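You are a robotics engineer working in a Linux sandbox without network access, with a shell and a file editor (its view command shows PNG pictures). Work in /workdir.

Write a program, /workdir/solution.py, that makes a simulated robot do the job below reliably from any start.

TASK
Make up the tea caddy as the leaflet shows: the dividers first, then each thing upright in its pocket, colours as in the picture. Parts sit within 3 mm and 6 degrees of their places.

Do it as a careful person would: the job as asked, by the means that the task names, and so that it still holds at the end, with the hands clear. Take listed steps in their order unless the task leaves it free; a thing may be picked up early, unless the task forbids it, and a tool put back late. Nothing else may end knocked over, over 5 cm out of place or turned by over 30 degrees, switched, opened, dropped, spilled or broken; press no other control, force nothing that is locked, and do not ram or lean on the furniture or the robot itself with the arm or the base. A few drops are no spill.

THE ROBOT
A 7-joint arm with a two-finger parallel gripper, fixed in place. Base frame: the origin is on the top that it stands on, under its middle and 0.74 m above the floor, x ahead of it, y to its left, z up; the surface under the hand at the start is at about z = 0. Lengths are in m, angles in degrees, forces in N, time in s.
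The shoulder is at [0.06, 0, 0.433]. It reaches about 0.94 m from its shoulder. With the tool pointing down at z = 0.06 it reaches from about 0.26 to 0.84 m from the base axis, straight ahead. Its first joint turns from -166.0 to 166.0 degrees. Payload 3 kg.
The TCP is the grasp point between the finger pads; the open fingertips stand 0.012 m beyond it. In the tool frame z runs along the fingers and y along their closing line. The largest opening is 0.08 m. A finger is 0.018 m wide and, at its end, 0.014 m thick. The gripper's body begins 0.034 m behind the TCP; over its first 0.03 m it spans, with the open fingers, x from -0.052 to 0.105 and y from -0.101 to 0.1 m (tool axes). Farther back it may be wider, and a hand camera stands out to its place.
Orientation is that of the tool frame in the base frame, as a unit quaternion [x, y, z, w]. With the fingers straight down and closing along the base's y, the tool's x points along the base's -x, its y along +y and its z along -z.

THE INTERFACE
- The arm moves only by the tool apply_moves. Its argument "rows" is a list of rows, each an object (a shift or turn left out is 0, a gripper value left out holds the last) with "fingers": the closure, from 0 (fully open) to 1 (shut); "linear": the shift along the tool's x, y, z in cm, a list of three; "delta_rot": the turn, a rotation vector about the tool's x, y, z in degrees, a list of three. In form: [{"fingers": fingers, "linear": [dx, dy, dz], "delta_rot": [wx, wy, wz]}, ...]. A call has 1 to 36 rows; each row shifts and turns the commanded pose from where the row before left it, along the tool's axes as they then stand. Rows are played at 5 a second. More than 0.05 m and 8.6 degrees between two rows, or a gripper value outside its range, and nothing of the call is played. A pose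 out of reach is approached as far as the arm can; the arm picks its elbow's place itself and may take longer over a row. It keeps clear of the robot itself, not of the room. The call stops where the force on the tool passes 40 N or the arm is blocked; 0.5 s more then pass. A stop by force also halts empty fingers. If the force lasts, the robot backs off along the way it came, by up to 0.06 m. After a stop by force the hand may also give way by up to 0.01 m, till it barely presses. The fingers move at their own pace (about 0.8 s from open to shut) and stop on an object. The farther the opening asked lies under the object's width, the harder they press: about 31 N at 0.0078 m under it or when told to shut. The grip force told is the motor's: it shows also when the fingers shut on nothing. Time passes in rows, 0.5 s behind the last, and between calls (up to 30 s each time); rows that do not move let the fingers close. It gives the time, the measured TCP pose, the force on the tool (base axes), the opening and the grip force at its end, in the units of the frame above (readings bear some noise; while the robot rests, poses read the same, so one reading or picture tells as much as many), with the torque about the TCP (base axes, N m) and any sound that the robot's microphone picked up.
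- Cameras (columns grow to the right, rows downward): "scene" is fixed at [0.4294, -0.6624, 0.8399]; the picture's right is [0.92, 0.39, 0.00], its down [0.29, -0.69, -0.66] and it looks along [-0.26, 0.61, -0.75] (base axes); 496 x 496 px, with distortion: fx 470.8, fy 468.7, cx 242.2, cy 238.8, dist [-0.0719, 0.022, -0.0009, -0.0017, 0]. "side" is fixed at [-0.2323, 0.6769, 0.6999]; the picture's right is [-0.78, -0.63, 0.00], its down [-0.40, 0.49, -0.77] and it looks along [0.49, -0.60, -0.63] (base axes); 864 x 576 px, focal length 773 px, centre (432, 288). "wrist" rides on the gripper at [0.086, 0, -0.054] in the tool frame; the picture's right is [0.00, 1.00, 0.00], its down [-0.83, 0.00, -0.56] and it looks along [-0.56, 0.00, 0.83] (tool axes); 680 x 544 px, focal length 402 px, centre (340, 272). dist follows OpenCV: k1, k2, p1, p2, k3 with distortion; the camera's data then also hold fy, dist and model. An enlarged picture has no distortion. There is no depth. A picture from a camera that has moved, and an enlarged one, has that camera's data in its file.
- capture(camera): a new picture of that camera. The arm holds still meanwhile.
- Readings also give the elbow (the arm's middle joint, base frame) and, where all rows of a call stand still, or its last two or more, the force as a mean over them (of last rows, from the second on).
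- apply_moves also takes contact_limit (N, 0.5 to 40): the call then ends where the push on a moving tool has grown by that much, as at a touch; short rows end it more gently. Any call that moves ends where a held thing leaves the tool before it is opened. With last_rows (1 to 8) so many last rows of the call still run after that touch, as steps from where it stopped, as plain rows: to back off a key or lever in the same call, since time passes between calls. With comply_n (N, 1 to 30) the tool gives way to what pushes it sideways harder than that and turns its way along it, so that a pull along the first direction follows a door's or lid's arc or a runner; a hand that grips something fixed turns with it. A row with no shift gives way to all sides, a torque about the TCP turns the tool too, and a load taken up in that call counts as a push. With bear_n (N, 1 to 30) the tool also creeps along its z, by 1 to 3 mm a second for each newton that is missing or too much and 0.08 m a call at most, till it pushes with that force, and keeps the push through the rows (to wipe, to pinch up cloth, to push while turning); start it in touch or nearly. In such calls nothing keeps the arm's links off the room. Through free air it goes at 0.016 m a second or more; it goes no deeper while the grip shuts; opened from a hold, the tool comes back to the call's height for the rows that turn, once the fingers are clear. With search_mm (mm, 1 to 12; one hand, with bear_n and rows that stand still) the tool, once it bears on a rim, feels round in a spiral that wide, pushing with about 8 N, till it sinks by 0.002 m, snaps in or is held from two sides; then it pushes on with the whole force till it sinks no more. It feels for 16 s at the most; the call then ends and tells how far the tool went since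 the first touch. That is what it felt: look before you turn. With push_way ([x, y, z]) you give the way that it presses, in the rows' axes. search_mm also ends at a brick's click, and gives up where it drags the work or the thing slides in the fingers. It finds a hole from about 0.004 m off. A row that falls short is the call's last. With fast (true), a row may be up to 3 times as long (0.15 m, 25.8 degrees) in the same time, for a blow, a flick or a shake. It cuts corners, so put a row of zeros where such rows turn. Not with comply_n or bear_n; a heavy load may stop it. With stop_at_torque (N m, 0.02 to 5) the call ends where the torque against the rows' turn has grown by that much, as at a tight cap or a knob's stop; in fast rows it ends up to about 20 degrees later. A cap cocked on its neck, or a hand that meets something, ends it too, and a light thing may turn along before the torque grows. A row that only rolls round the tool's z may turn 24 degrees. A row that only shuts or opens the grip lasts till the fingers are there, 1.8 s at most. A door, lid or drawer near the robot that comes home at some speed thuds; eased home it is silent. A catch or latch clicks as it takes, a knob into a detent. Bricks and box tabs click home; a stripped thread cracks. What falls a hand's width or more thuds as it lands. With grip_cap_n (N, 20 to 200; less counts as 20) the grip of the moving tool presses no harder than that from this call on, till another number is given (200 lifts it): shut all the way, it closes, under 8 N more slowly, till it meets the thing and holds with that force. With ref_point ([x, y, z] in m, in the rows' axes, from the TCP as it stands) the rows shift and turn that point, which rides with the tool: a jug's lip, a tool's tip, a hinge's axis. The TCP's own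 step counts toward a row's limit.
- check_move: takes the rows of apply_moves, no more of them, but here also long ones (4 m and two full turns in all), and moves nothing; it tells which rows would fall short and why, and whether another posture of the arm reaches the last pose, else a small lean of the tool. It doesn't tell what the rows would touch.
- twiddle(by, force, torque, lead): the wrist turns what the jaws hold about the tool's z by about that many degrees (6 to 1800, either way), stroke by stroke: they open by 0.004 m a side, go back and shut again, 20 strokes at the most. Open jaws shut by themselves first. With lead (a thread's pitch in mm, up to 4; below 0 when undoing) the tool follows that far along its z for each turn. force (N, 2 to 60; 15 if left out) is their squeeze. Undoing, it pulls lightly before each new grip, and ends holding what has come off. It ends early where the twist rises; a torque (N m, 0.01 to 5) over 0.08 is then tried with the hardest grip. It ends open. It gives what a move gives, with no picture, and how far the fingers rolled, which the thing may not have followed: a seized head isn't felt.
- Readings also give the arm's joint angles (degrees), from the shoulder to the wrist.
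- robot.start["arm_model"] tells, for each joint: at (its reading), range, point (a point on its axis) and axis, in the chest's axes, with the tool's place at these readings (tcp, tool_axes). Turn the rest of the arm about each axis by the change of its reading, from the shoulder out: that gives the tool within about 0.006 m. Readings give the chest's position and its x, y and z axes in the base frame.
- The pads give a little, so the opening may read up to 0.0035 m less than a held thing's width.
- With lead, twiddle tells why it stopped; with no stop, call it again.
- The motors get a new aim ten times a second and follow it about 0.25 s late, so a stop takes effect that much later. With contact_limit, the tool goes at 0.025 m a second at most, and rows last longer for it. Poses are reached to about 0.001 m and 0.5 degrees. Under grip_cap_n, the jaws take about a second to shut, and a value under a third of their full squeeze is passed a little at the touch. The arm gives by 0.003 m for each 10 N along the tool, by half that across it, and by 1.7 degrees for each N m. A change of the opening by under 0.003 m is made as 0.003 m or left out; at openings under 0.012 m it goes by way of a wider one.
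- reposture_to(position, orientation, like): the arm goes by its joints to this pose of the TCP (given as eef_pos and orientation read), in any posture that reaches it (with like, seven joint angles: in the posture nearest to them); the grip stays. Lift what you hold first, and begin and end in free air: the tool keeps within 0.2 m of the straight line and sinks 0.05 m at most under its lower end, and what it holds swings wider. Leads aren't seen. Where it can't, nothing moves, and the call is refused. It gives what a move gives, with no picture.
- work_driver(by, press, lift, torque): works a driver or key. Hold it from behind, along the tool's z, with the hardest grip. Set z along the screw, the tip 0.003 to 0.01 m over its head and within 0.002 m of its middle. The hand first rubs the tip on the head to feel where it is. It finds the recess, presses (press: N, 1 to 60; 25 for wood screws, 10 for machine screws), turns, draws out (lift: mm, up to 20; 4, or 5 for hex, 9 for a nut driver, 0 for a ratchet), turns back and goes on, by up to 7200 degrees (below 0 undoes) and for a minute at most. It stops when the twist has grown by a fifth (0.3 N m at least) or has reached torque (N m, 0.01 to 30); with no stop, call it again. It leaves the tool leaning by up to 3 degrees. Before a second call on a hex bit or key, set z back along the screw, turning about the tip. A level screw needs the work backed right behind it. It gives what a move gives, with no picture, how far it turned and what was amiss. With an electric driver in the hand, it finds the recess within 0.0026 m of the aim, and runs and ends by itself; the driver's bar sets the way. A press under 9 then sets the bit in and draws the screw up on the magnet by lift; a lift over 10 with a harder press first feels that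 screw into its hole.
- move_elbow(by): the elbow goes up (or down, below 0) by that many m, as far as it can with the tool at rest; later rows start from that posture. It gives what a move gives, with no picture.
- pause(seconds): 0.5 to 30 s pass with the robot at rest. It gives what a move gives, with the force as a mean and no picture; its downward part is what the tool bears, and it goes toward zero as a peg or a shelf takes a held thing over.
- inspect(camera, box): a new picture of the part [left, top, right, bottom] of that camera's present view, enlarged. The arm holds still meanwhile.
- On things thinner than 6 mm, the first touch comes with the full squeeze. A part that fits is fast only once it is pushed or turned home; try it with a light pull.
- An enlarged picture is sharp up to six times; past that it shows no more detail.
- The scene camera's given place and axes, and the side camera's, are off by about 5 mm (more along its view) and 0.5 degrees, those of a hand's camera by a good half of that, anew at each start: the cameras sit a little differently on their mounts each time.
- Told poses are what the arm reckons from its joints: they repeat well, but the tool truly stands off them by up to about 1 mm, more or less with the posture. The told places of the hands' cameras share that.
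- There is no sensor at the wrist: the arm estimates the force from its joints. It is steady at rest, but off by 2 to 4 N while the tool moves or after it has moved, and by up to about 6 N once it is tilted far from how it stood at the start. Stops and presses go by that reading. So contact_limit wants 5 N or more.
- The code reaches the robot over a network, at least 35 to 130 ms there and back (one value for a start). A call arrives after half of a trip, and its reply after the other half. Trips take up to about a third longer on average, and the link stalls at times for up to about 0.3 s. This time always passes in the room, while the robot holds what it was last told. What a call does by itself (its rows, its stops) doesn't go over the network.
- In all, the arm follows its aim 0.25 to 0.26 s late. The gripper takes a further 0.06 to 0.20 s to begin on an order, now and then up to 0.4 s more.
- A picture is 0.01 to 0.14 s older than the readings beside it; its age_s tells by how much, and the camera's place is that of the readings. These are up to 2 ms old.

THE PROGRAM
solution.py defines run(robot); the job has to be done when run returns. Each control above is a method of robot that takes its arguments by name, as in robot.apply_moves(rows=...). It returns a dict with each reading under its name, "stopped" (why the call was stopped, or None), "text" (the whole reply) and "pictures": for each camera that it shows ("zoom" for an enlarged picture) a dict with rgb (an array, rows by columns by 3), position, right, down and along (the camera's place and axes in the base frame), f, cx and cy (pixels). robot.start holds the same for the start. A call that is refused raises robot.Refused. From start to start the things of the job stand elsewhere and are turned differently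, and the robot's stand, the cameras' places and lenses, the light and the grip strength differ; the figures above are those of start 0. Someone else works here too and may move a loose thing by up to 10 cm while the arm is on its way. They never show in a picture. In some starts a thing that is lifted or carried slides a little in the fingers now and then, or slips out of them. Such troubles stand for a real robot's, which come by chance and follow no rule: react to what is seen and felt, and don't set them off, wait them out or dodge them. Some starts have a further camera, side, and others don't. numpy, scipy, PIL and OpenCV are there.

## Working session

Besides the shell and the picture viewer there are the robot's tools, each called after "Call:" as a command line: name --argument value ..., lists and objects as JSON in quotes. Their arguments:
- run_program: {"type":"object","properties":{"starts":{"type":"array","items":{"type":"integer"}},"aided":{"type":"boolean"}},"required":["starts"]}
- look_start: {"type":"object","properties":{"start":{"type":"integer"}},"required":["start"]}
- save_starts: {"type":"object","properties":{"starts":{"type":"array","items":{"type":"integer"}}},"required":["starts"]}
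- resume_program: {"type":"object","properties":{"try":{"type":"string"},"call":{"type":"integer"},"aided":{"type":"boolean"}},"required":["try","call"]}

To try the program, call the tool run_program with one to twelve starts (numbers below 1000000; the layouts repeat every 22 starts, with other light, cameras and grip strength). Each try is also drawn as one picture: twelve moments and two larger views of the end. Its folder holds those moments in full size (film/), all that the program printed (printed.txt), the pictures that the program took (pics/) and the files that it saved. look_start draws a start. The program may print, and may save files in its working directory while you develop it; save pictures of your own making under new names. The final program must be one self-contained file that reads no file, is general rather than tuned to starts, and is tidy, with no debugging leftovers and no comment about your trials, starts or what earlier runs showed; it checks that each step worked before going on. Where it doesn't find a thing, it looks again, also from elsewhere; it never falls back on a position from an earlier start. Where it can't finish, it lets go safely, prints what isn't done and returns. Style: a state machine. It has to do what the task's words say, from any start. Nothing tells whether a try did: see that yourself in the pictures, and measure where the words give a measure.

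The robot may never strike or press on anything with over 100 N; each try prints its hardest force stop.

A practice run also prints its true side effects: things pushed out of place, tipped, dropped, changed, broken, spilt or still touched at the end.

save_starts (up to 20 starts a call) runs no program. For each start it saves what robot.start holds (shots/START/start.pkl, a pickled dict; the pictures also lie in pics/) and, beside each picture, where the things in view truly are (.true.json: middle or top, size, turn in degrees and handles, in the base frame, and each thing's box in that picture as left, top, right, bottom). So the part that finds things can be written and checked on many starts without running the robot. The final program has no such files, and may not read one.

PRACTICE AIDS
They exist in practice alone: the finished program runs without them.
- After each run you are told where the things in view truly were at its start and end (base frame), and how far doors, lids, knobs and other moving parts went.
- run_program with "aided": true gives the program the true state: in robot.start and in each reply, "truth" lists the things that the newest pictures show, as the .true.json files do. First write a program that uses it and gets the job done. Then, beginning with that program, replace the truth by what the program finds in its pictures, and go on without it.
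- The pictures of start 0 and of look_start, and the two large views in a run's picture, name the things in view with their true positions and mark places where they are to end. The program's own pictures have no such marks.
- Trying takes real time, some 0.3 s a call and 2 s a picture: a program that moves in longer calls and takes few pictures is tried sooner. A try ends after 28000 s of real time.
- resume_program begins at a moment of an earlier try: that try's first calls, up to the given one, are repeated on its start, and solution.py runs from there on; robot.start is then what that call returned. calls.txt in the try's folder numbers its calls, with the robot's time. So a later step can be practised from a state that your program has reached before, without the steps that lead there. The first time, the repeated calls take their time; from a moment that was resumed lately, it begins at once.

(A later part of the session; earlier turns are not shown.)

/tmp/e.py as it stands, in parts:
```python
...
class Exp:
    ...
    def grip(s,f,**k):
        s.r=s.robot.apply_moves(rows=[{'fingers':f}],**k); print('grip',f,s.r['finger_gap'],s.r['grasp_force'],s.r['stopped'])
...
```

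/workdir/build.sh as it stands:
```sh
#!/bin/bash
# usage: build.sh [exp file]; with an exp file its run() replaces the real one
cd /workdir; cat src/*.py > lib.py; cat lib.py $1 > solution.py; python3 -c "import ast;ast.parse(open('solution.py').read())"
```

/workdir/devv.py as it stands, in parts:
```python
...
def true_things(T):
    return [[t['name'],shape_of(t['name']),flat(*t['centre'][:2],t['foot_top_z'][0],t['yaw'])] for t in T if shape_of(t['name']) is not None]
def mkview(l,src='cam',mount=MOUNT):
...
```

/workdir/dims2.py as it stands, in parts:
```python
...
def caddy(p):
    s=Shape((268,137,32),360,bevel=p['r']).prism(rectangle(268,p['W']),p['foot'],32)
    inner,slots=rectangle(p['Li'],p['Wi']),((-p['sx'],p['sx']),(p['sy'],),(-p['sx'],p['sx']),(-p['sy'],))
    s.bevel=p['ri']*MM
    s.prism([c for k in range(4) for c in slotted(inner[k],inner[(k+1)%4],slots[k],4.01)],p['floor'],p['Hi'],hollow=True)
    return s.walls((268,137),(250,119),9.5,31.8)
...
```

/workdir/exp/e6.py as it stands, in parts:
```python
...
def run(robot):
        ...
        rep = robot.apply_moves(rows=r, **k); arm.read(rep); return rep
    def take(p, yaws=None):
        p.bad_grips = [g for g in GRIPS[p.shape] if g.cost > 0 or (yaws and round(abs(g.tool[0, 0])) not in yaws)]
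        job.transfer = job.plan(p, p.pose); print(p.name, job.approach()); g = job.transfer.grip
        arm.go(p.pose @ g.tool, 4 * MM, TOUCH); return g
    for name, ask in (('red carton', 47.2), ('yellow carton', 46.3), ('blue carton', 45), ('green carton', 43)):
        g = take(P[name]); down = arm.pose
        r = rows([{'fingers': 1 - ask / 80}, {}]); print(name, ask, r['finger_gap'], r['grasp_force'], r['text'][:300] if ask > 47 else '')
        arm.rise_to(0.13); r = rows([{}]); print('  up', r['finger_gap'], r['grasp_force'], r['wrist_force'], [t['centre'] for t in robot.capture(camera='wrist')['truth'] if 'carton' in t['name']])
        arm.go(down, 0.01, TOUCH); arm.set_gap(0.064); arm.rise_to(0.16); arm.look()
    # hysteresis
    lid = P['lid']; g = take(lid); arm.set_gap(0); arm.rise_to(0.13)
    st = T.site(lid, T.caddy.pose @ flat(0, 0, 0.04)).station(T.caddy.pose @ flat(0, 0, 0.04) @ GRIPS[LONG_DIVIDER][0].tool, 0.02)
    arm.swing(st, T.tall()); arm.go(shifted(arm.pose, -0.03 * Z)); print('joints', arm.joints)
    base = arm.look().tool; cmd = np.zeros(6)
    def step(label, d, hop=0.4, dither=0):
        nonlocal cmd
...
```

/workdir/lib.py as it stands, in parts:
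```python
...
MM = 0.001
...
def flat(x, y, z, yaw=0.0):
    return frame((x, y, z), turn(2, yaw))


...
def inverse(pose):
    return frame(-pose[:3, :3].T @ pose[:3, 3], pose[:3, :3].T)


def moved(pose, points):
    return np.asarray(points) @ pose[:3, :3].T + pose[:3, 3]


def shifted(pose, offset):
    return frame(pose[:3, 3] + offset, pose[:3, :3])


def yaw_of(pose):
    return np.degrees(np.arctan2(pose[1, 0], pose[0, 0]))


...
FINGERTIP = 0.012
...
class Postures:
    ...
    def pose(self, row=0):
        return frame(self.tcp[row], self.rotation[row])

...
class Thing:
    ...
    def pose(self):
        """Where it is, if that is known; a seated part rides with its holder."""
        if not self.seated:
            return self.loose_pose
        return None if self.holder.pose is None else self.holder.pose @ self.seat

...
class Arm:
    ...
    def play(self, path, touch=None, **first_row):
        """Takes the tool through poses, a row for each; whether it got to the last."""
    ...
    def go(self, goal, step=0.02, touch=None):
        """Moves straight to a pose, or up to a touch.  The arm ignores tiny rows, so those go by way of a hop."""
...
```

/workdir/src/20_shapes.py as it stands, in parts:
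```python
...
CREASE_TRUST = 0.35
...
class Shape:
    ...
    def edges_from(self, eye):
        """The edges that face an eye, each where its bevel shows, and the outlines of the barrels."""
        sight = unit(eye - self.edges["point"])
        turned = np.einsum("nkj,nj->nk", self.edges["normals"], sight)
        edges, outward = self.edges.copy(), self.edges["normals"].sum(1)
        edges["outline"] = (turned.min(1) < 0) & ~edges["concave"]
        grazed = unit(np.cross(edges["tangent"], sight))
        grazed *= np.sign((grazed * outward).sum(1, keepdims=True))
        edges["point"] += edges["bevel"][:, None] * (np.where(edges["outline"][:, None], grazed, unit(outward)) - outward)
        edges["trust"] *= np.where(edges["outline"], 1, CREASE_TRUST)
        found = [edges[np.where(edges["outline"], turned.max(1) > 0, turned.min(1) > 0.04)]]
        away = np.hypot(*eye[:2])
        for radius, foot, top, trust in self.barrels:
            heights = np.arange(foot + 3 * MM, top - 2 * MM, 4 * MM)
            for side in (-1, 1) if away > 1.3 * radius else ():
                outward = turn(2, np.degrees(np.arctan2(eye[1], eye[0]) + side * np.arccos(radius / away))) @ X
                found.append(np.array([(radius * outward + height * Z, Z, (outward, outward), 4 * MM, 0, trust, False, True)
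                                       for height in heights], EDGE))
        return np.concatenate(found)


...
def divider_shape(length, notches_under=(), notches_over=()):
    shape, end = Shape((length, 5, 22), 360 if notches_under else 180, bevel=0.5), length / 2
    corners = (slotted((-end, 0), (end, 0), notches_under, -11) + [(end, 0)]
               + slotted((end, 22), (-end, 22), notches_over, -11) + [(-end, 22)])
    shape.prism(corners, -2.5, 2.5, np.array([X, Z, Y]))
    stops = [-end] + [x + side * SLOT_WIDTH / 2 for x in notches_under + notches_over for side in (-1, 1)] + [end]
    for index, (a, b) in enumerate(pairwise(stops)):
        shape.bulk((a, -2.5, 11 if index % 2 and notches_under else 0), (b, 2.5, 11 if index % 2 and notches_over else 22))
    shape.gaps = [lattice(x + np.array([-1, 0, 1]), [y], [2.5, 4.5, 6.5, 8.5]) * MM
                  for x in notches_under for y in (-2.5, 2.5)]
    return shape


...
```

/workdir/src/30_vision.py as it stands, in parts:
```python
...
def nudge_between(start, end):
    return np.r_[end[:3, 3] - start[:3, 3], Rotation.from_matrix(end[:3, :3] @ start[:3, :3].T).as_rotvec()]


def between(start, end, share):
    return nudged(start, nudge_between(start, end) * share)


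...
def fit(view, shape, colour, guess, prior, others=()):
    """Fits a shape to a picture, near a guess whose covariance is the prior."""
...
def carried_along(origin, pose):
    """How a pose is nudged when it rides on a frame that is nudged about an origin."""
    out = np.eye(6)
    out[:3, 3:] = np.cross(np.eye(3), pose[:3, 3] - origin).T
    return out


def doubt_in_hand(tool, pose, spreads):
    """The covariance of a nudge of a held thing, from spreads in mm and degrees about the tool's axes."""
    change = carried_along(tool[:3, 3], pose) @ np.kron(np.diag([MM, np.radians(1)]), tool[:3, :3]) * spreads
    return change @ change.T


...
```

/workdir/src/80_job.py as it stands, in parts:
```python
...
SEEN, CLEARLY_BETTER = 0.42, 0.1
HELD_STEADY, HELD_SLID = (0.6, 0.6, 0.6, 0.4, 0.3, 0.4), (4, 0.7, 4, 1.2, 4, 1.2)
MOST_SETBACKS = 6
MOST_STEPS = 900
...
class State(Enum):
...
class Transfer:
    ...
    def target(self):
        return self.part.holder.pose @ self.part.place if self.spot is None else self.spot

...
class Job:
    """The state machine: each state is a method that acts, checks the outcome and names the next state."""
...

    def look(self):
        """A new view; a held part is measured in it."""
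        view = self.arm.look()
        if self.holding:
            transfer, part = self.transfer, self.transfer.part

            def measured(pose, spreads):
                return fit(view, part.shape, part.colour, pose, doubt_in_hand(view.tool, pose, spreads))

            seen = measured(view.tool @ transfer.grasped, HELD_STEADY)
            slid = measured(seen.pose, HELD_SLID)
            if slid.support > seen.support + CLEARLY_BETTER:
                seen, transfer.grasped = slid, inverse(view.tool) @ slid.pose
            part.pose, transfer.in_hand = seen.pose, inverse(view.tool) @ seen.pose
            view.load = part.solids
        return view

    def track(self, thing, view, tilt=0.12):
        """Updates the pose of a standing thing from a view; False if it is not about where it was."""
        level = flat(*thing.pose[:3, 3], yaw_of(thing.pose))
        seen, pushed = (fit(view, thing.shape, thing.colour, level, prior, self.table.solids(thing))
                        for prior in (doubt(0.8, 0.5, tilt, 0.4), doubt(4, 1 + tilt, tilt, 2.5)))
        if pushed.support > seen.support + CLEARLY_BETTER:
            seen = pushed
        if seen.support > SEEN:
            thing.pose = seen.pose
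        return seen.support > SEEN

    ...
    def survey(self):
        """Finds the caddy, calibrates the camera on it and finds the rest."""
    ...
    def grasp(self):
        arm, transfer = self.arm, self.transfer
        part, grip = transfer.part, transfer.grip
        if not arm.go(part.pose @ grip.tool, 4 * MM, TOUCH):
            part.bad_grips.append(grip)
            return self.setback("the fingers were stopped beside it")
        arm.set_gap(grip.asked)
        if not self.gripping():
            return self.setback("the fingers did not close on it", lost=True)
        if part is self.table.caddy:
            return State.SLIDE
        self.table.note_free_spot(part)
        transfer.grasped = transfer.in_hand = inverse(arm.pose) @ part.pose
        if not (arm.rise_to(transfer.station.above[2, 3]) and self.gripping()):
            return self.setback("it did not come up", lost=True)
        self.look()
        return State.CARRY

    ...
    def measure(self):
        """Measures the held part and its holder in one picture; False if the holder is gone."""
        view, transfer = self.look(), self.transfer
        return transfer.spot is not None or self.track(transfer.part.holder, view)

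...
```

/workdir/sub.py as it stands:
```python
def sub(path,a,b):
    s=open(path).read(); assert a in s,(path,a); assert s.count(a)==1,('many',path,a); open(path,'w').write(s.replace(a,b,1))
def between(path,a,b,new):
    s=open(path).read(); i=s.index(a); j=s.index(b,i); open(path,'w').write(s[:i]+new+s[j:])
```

View /workdir/v/s.png

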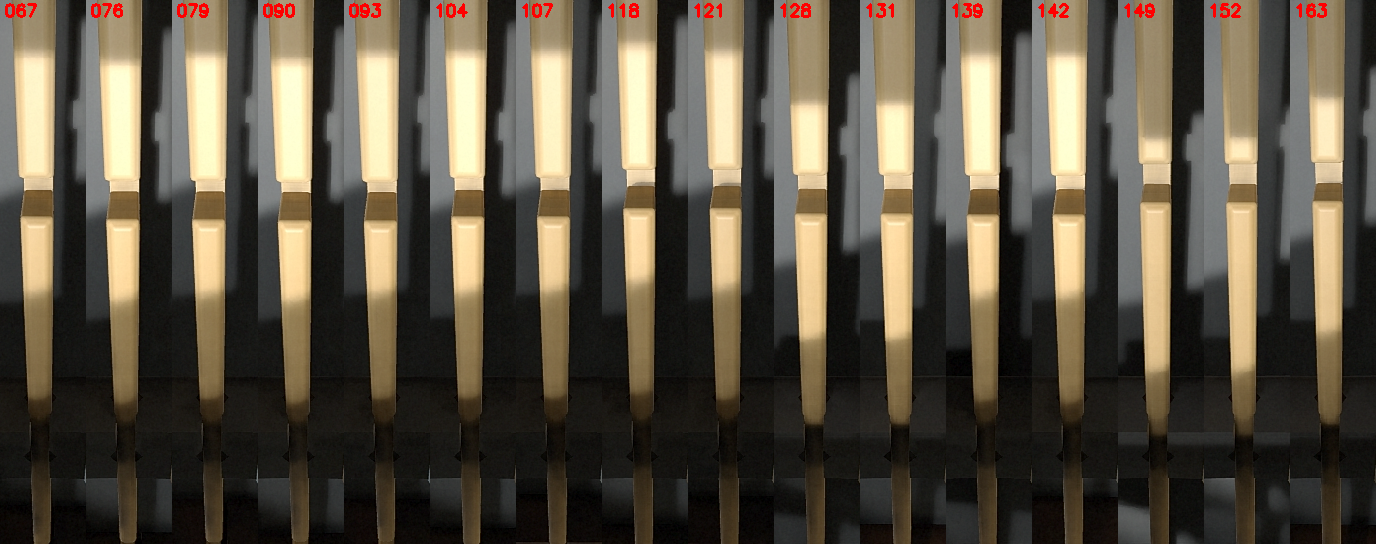

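```bash
cd /workdir; python3 - <<'EOF'
from sub import *
p='src/20_shapes.py'
sub(p,'''        edges["trust"] *= np.where(edges["outline"], 1, CREASE_TRUST)''','''        edges["trust"] = np.minimum(edges["trust"] * np.where(edges["outline"], 1, CREASE_TRUST), 1)''')
sub(p,'''    stops = [-end]''','''    shape.edges["trust"][shape.edges["tangent"] @ Y > 0.9] /= CREASE_TRUST
    stops = [-end]''')
p='src/30_vision.py'
sub(p,'''from spreads in mm and degrees about the tool's axes."""
    change = carried_along(tool[:3, 3], pose)''','''from spreads in mm and degrees about the pads' axes."""
    change = carried_along(moved(tool, FINGERTIP / 2 * Z), pose)''')
p='src/80_job.py'
sub(p,"HELD_STEADY, HELD_SLID = (0.6, 0.6, 0.6, 0.4, 0.3, 0.4), (4, 0.7, 4, 1.2, 4, 1.2)\n","""JUST_GRASPED = (0.5, 0.7, 0.5, 0.4, 0.15, 0.5)
HELD_STEADY = (0.15, 0.3, 0.15, 0.3, 0.1, 0.3)
HELD_SLID = (1.0, 0.7, 3.5, 1.2, 3.0, 1.2)
""")
between(p,'    def look(self):','    def track','''    def look(self, spreads=HELD_STEADY):
        """A new view; a held part is measured in it."""
        view = self.arm.look()
        if self.holding:
            transfer, part = self.transfer, self.transfer.part
            guess = view.tool @ transfer.grasped
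            seen, slid = (fit(view, part.shape, part.colour, guess, doubt_in_hand(view.tool, guess, each))
                          for each in (spreads, HELD_SLID))
            if slid.support > seen.support + CLEARLY_BETTER:
                seen, spreads = slid, HELD_SLID
            part.pose, transfer.in_hand = seen.pose, inverse(view.tool) @ seen.pose
            if spreads is not HELD_STEADY:
                transfer.grasped = transfer.in_hand
            view.load = part.solids
        return view

''')
sub(p,'''        transfer.grasped = transfer.in_hand = inverse(arm.pose) @ part.pose
''','''        transfer.grasped = transfer.in_hand = inverse(arm.look().tool) @ part.pose
        self.look(JUST_GRASPED)
''')
EOF
cat > exp/e7.py <<'EOF'

import pickle
np.set_printoptions(precision=2, suppress=True, linewidth=200)
U = np.array([1000] * 3 + [57.3] * 3)
def run(robot):
    job = Job(robot); job.survey(); arm, T = job.arm, job.table
    def report(tag):
        tr = job.transfer; before = T.caddy.pose; job.measure(); L = flat(0, 0, 0, yaw_of(tr.target))
        off = inverse(tr.target @ tr.spin) @ tr.part.pose
        tru = [t for t in robot.capture(camera='wrist')['truth'] if t['name'].endswith('divider') and np.linalg.norm(np.array(t['centre'][:2]) - tr.target[:2, 3]) < 0.02]
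        print('  ', tag, 'off', nudge_between(np.eye(4), off) * U, 'hand', (nudge_between(inverse(tr.grip.tool), tr.in_hand) * U)[[0, 2, 4]], 'caddy', (nudge_between(before, T.caddy.pose) * U)[[0, 1, 5]], [(t['foot_top_z'], t['tilt']) for t in tru])
    for n in range(2):
        st = State.CHOOSE
        while st not in (State.INSERT, State.RETIRE):
            st = getattr(job, st.name.lower())()
            if st is State.CARRY: tr = job.transfer; print('in hand', nudge_between(inverse(tr.grip.tool), tr.in_hand) * U, tr.part.pose[:3, 3])
        tr = job.transfer; print(tr.part.name); report('hover'); half = tr.part.shape.size[0] / 2
        def at(h, u=0, v=0, w=0): return tr.target @ tr.spin @ flat(u * MM, v * MM, h * MM, w) @ inverse(tr.in_hand)
        def ends(): return moved(inverse(tr.target @ tr.spin) @ arm.pose @ tr.in_hand, [[-half, 0, 0], [half, 0, 0]]) * 1000
        def state():
            r = robot.apply_moves(rows=[{}]); e0 = ends(); keep = arm.aim; arm.look(); arm.aim = keep; e = ends()
            return e[:, 2], 'ends z %s (read %s) y %s x %.1f F %s M %s' % (e[:, 2], e0[:, 2], e[:, 1], e[0, 0] + half * 1000, r['wrist_force'], r['moment'])
        for u, v, w in ((0, 0, 0), (0, 1.2, 0), (1.2, 0, 0), (0, 0, 0.5 if n == 0 else 1), (-1, -1, 0.3), (1.5, -1.5, 0)):
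            arm.go(at(27, u, v, w)); job.measure(); arm.go(at(26, u, v, w)); z0, txt = state()
            print(u, v, w, txt)
            arm.go(at(19.8, u, v, w), 2 * MM)
            for rad in (1.2, 1.8, 2.4, 3.0, 0):
                z, txt = state(); held = z - z0 + 6.2; print('     held', held, txt)
                if held.max() < 0.9 or not rad: break
                k = np.arange(1, 14); r = rad * np.minimum(1, np.minimum(k, 13 - k) / 1.5)
                arm.play([at(19.8, u + a * np.cos(i * np.pi / 5), v + a * np.sin(i * np.pi / 5), w) for i, a in zip(k, r)])
            if held.max() < 0.9: arm.go(at(16, u, v, w), 2 * MM, 8)
            report('after')
            arm.go(shifted(arm.aim, (at(32)[2, 3] - arm.aim[2, 3]) * Z), 5 * MM); job.measure()
        st = State.ALIGN
        while st is not State.CHOOSE:
            print(st); st = getattr(job, st.name.lower())()
EOF
./build.sh exp/e7.py
```

```text
(no output)
```

Call:
run_program --starts '[8]' --aided true

```text
start 8: the program ran to its end; ended at 274 s after 294 calls; force stops 0; side effects: none; picture: runs/016_start8/film.png
truly, at the start (base frame, m): tea caddy middle [0.298, 0.151, 0.016], turned -94.0 degrees; long divider middle [0.39, 0.455, 0.015], turned -90.0 degrees; sugar pot lid middle [0.31, 0.385, 0.018], turned -90.0 degrees; short divider middle [0.34, 0.52, 0.015], turned -90.0 degrees; short divider middle [0.29, 0.52, 0.015], turned -90.0 degrees; purple coffee pod middle [0.177, -0.171, 0.02], turned 104.0 degrees; gold coffee pod middle [0.239, -0.266, 0.02], turned 85.0 degrees; sugar pot middle [0.21, 0.385, 0.024], turned -90.0 degrees; pod block middle [0.21, 0.517, 0.021], turned -90.0 degrees; tea cup middle [0.273, -0.07, 0.035], turned -90.0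 degrees; tea cup middle [0.273, -0.16, 0.035], turned -90.0 degrees; mint tea carton middle [0.29, -0.258, 0.036], turned 10.0 degrees; breakfast tea carton middle [0.358, -0.266, 0.036], turned 179.0 degrees; camomile tea carton middle [0.37, -0.059, 0.036], turned -90.0 degrees; jasmine tea carton middle [0.37, -0.123, 0.036], turned -90.0 degrees; tea caddy leaflet middle [0.55, 0.108, 0.133], turned -89.0 degrees
truly, at the end (base frame, m): tea caddy middle [0.299, 0.148, 0.016], turned -95.0 degrees; long divider middle [0.306, 0.148, 0.021], turned -95.0 degrees; sugar pot lid middle [0.31, 0.385, 0.018], turned -90.0 degrees; short divider middle [0.34, 0.52, 0.015], turned -90.0 degrees; short divider middle [0.304, 0.207, 0.021], turned -5.0 degrees; sugar pot middle [0.21, 0.385, 0.024], turned -90.0 degrees; pod block middle [0.21, 0.517, 0.021], turned -90.0 degrees; tea cup middle [0.273, -0.07, 0.035], turned -90.0 degrees; tea cup middle [0.273, -0.16, 0.035], turned -90.0 degrees; mint tea carton middle [0.29, -0.258, 0.036], turned 10.0 degrees; breakfast tea carton middle [0.358, -0.266, 0.036], turned 179.0 degrees; camomile tea carton middle [0.37, -0.059, 0.036], turned -90.0 degrees; jasmine tea carton middle [0.37, -0.123, 0.036], turned -90.0 degrees; tea caddy leaflet middle [0.55, 0.108, 0.133], turned -89.0 degrees; divider tray middle [0.285, 0.455, 0.007], turned -90.0 degrees; tea things tray middle [0.285, -0.155, 0.006], turned -90.0 degrees
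 ends z [20.22 20.41] (read [20.07 20.32]) y [0.15 0.28] x -0.4 F [0.1, -1.9, 1.2] M [-0.13, 0.07, -0.11]
   after off [ 0.03  0.32 16.7  -0.04 -0.08  0.08] hand [-0.95  0.45 -1.59] caddy [-0.62  0.19 -0.01] [([0.024, 0.048], 1)]
1.2 0 0 ends z [25.88 26.13] (read [25.68 25.86]) y [ 0.1  -0.66] x 1.4 F [-0.2, 0.4, 0.4] M [-0.04, -0.06, 0.01]
     held [1.4  2.04] ends z [21.08 21.96] (read [21.12 22.06]) y [ 0.   -0.69] x 1.6 F [-1.0, 0.8, 3.7] M [-0.09, -0.14, 0.17]
     held [1.14 1.46] ends z [20.82 21.39] (read [20.9 21.6]) y [ 0.12 -0.48] x 0.8 F [-3.8, -1.3, 4.0] M [-0.1, -0.22, 0.1]
     held [ 0.02 -0.27] ends z [19.69 19.65] (read [19.89 19.83]) y [0.31 0.23] x 0.8 F [-3.6, 1.4, 0.2] M [-0.12, 0.04, 0.04]
   after off [-0.28  0.1  17.05  0.13  0.37 -0.05] hand [-1.25 -0.08 -2.03] caddy [ 0.74 -0.   -0.09] [([0.024, 0.049], 1)]
0 0 1 ends z [26.21 26.3 ] (read [26.19 26.22]) y [-1.26  1.48] x 0.4 F [0.4, -0.3, 0.1] M [0.16, -0.04, -0.04]
     held [1.35 2.39] ends z [21.36 22.49] (read [21.37 22.65]) y [-0.76  1.93] x 0.2 F [0.0, 0.3, 5.3] M [-0.11, -0.04, 0.04]
     held [1.56 2.41] ends z [21.57 22.51] (read [21.35 22.39]) y [-0.9   1.87] x 0.9 F [1.0, 2.1, 3.1] M [-0.22, -0.1, 0.21]
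     held [-0.01 -0.  ] ends z [20.   20.09] (read [19.93 19.97]) y [-1.16  0.9 ] x 0.4 F [-0.3, -0.1, -0.3] M [-0.29, 0.14, -0.24]
   after off [-0.19 -0.3  17.92 -0.51  0.67  0.48] hand [-1.09 -0.29 -1.72] caddy [0.25 0.2  0.01] [([0.025, 0.049], 1)]
-1 -1 0.3 ends z [26.45 25.91] (read [26.5  25.99]) y [-1.09 -0.36] x -0.7 F [1.0, 1.4, 0.7] M [-0.2, 0.28, -0.16]
     held [-0.33  0.6 ] ends z [19.92 20.31] (read [19.95 20.2 ]) y [-0.87 -0.25] x -0.7 F [1.1, 0.0, 1.3] M [-0.13, 0.37, -0.13]
   after off [-0.5  -0.46 16.23  0.13 -0.2   0.36] hand [-0.43  0.63 -0.73] caddy [-0.05 -0.11  0.02] [([0.024, 0.048], 1)]
1.5 -1.5 0 ends z [26.44 26.54] (read [26.53 26.57]) y [-1.56 -1.47] x 1.4 F [0.1, 0.4, 1.2] M [-0.21, -0.11, -0.13]
     held [1.18 1.74] ends z [21.42 22.08] (read [21.39 22.18]) y [-0.77 -0.79] x 1.1 F [-2.2, -0.5, 5.4] M [-0.05, -0.02, -0.05]
     held [0.81 1.25] ends z [21.05 21.59] (read [21.08 21.63]) y [-0.72 -0.6 ] x 0.7 F [-2.1, -0.9, 4.1] M [-0.01, 0.08, 0.05]
     held [0.67 0.07] ends z [20.91 20.41] (read [20.82 20.33]) y [-0.95 -0.63] x 0.7 F [-1.3, -1.3, 0.7] M [0.06, 0.09, 0.04]
   after off [-0.43 -0.73 17.01  0.14  0.71  0.17] hand [-1.35  0.53 -1.31] caddy [ 0.01 -0.03 -0.04] [([0.025, 0.049], 1)]
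State.ALIGN
State.INSERT
State.RELEASE
```

```bash
cd /workdir; cut -c1-230 runs/016_start8/printed.txt | head -90
```

```text
in hand [ 0.32  0.06 -0.11 -0.43  0.03 -0.04] [0.39 0.45 0.1 ]
long divider
   hover off [-0.01 -0.32 25.8  -0.09  0.06  0.3 ] hand [ 0.32 -0.13  0.03] caddy [0.02 0.02 0.  ] [([0.036, 0.058], 0)]
0 0 0 ends z [26.34 25.97] (read [26.19 25.58]) y [ 0.49 -0.43] x 0.1 F [1.0, -1.1, -0.6] M [0.02, 0.11, -0.07]
     held [0.18 0.89] ends z [20.32 20.67] (read [20.55 21.39]) y [-0.04 -0.84] x 0.3 F [1.0, -3.3, 1.2] M [0.36, 0.25, 0.11]
   after off [ 0.36 -0.61 17.82 -0.05 -0.63 -0.13] hand [ 0.35 -0.09 -0.  ] caddy [-0.12 -0.5   0.  ] [([0.025, 0.054], 2)]
0 1.2 0 ends z [25.98 25.89] (read [26.36 25.98]) y [0.75 2.21] x -0.0 F [0.7, -0.3, -0.6] M [-0.07, 0.04, 0.02]
     held [0.21 0.16] ends z [19.99 19.85] (read [20.09 19.71]) y [0.23 1.64] x -0.1 F [0.9, -1.0, 0.2] M [0.07, 0.27, -0.09]
   after off [ 0.24  0.51 17.48 -0.15 -0.64  0.14] hand [ 0.36 -0.09 -0.  ] caddy [-0.03  0.09  0.01] [([0.024, 0.053], 2)]
1.2 0 0 ends z [26.19 25.97] (read [26.19 26.08]) y [-0.24  0.49] x 1.0 F [1.4, -1.1, -0.2] M [0.24, 0.13, -0.02]
     held [0.29 0.34] ends z [20.28 20.11] (read [20.27 20.16]) y [-0.29  0.26] x 1.2 F [0.5, -0.8, 0.5] M [-0.01, 0.17, 0.13]
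   after off [ 2.38 -0.19 18.44  0.05 -2.31  0.13] hand [-0.34 -0.87 -1.75] caddy [ 0.04  0.37 -0.03] [([0.024, 0.054], 2)]
0 0 0.5 ends z [26.11 25.61] (read [26.29 26.13]) y [-0.7   0.12] x -0.3 F [1.4, 0.4, -0.2] M [-0.1, 0.12, -0.11]
     held [0.04 0.38] ends z [19.95 19.79] (read [19.81 19.6 ]) y [-0.49  1.24] x -0.3 F [2.2, 0.4, -0.3] M [-0.38, 0.22, -0.1]
   after off [-0.58  0.1  15.85  0.21  0.05  0.24] hand [-0.35 -0.88 -1.76] caddy [-0.34  0.41 -0.03] [([0.024, 0.049], 1)]
-1 -1 0.3 ends z [26.39 25.9 ] (read [26.52 26.37]) y [-0.78 -0.08] x -1.0 F [1.1, -0.8, 1.3] M [0.09, 0.04, 0.03]
     held [0.72 0.02] ends z [20.91 19.71] (read [21.06 19.46]) y [-1.4  -0.69] x -1.6 F [0.5, 1.1, 0.5] M [-0.15, 0.12, -0.06]
   after off [-2.25 -0.68 15.19  0.16  3.31  0.41] hand [0.42 0.59 0.82] caddy [-0.03 -0.07 -0.01] [([0.02, 0.054], 3)]
1.5 -1.5 0 ends z [26.07 25.49] (read [25.81 25.19]) y [-1.63 -1.97] x 1.3 F [1.6, -0.1, -1.3] M [-0.23, 0.19, 0.04]
     held [-0.24  1.21] ends z [19.63 20.5 ] (read [19.66 20.5 ]) y [-0.82 -2.29] x 2.3 F [1.3, 0.2, -1.4] M [0.06, 0.31, -0.14]
     held [-0.02  1.35] ends z [19.84 20.64] (read [19.87 21.09]) y [-0.81 -1.55] x 1.9 F [1.6, 0.5, -2.3] M [-0.13, 0.28, -0.01]
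     held [-0.02  1.3 ] ends z [19.85 20.59] (read [19.69 20.92]) y [-0.84 -1.87] x 1.9 F [-1.1, -1.3, -0.2] M [0.02, 0.06, -0.13]
     held [-0.43  0.95] ends z [19.44 20.24] (read [19.36 20.2 ]) y [-1.   -1.74] x 2.1 F [1.1, -0.6, -0.3] M [0.15, 0.15, -0.12]
     held [-0.73  0.68] ends z [19.14 19.97] (read [18.89 20.11]) y [-1.16 -1.9 ] x 1.4 F [1.9, 0.2, -0.5] M [-0.07, 0.45, -0.08]
   after off [ 4.63 -1.8  17.48  0.09 -0.75 -0.2 ] hand [0.47 0.62 0.8 ] caddy [ 0.18 -2.18  0.12] [([0.025, 0.054], 2)]
State.ALIGN
State.INSERT
State.ALIGN
State.INSERT
State.RELEASE
in hand [-0.3  -0.04 -0.02 -0.19  0.31 -0.08] [0.29 0.52 0.09]
left divider
   hover off [ 0.09  0.04 26.49 -0.06  0.05  0.07] hand [-0.53  1.18 -0.9 ] caddy [ 0.03 -0.05 -0.01] [([0.036, 0.058], 0)]
0 0 0 ends z [26.16 26.03] (read [26.02 25.74]) y [0.   0.11] x 0.2 F [2.2, 1.1, -0.3] M [-0.11, 0.21, 0.04]
     held [-0.05 -0.01] ends z [19.92 19.83] (read [20.08 19.8 ]) y [-0.24 -0.09] x 0.0 F [1.6, 0.9, 0.0] M [-0.08, 0.19, 0.02]
   after off [-0.51 -0.   16.6  -0.05  0.73  0.1 ] hand [-0.89  0.46 -1.59] caddy [-0.09 -0.23 -0.01] [([0.025, 0.047], 0)]
0 1.2 0 ends z [26.16 26.41] (read [26.46 26.7 ]) y [0.83 0.88] x -0.3 F [0.9, 1.0, -1.0] M [-0.12, 0.2, -0.02]
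     held [0.25 0.2 ] ends z [20.22 20.41] (read [20.07 20.32]) y [0.15 0.28] x -0.4 F [0.1, -1.9, 1.2] M [-0.13, 0.07, -0.11]
   after off [ 0.03  0.32 16.7  -0.04 -0.08  0.08] hand [-0.95  0.45 -1.59] caddy [-0.62  0.19 -0.01] [([0.024, 0.048], 1)]
1.2 0 0 ends z [25.88 26.13] (read [25.68 25.86]) y [ 0.1  -0.66] x 1.4 F [-0.2, 0.4, 0.4] M [-0.04, -0.06, 0.01]
     held [1.4  2.04] ends z [21.08 21.96] (read [21.12 22.06]) y [ 0.   -0.69] x 1.6 F [-1.0, 0.8, 3.7] M [-0.09, -0.14, 0.17]
     held [1.14 1.46] ends z [20.82 21.39] (read [20.9 21.6]) y [ 0.12 -0.48] x 0.8 F [-3.8, -1.3, 4.0] M [-0.1, -0.22, 0.1]
     held [ 0.02 -0.27] ends z [19.69 19.65] (read [19.89 19.83]) y [0.31 0.23] x 0.8 F [-3.6, 1.4, 0.2] M [-0.12, 0.04, 0.04]
   after off [-0.28  0.1  17.05  0.13  0.37 -0.05] hand [-1.25 -0.08 -2.03] caddy [ 0.74 -0.   -0.09] [([0.024, 0.049], 1)]
0 0 1 ends z [26.21 26.3 ] (read [26.19 26.22]) y [-1.26  1.48] x 0.4 F [0.4, -0.3, 0.1] M [0.16, -0.04, -0.04]
     held [1.35 2.39] ends z [21.36 22.49] (read [21.37 22.65]) y [-0.76  1.93] x 0.2 F [0.0, 0.3, 5.3] M [-0.11, -0.04, 0.04]
     held [1.56 2.41] ends z [21.57 22.51] (read [21.35 22.39]) y [-0.9   1.87] x 0.9 F [1.0, 2.1, 3.1] M [-0.22, -0.1, 0.21]
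     held [-0.01 -0.  ] ends z [20.   20.09] (read [19.93 19.97]) y [-1.16  0.9 ] x 0.4 F [-0.3, -0.1, -0.3] M [-0.29, 0.14, -0.24]
   after off [-0.19 -0.3  17.92 -0.51  0.67  0.48] hand [-1.09 -0.29 -1.72] caddy [0.25 0.2  0.01] [([0.025, 0.049], 1)]
-1 -1 0.3 ends z [26.45 25.91] (read [26.5  25.99]) y [-1.09 -0.36] x -0.7 F [1.0, 1.4, 0.7] M [-0.2, 0.28, -0.16]
     held [-0.33  0.6 ] ends z [19.92 20.31] (read [19.95 20.2 ]) y [-0.87 -0.25] x -0.7 F [1.1, 0.0, 1.3] M [-0.13, 0.37, -0.13]
   after off [-0.5  -0.46 16.23  0.13 -0.2   0.36] hand [-0.43  0.63 -0.73] caddy [-0.05 -0.11  0.02] [([0.024, 0.048], 1)]
1.5 -1.5 0 ends z [26.44 26.54] (read [26.53 26.57]) y [-1.56 -1.47] x 1.4 F [0.1, 0.4, 1.2] M [-0.21, -0.11, -0.13]
     held [1.18 1.74] ends z [21.42 22.08] (read [21.39 22.18]) y [-0.77 -0.79] x 1.1 F [-2.2, -0.5, 5.4] M [-0.05, -0.02, -0.05]
     held [0.81 1.25] ends z [21.05 21.59] (read [21.08 21.63]) y [-0.72 -0.6 ] x 0.7 F [-2.1, -0.9, 4.1] M [-0.01, 0.08, 0.05]
     held [0.67 0.07] ends z [20.91 20.41] (read [20.82 20.33]) y [-0.95 -0.63] x 0.7 F [-1.3, -1.3, 0.7] M [0.06, 0.09, 0.04]
   after off [-0.43 -0.73 17.01  0.14  0.71  0.17] hand [-1.35  0.53 -1.31] caddy [ 0.01 -0.03 -0.04] [([0.025, 0.049], 1)]
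State.ALIGN
State.INSERT
State.RELEASE
```

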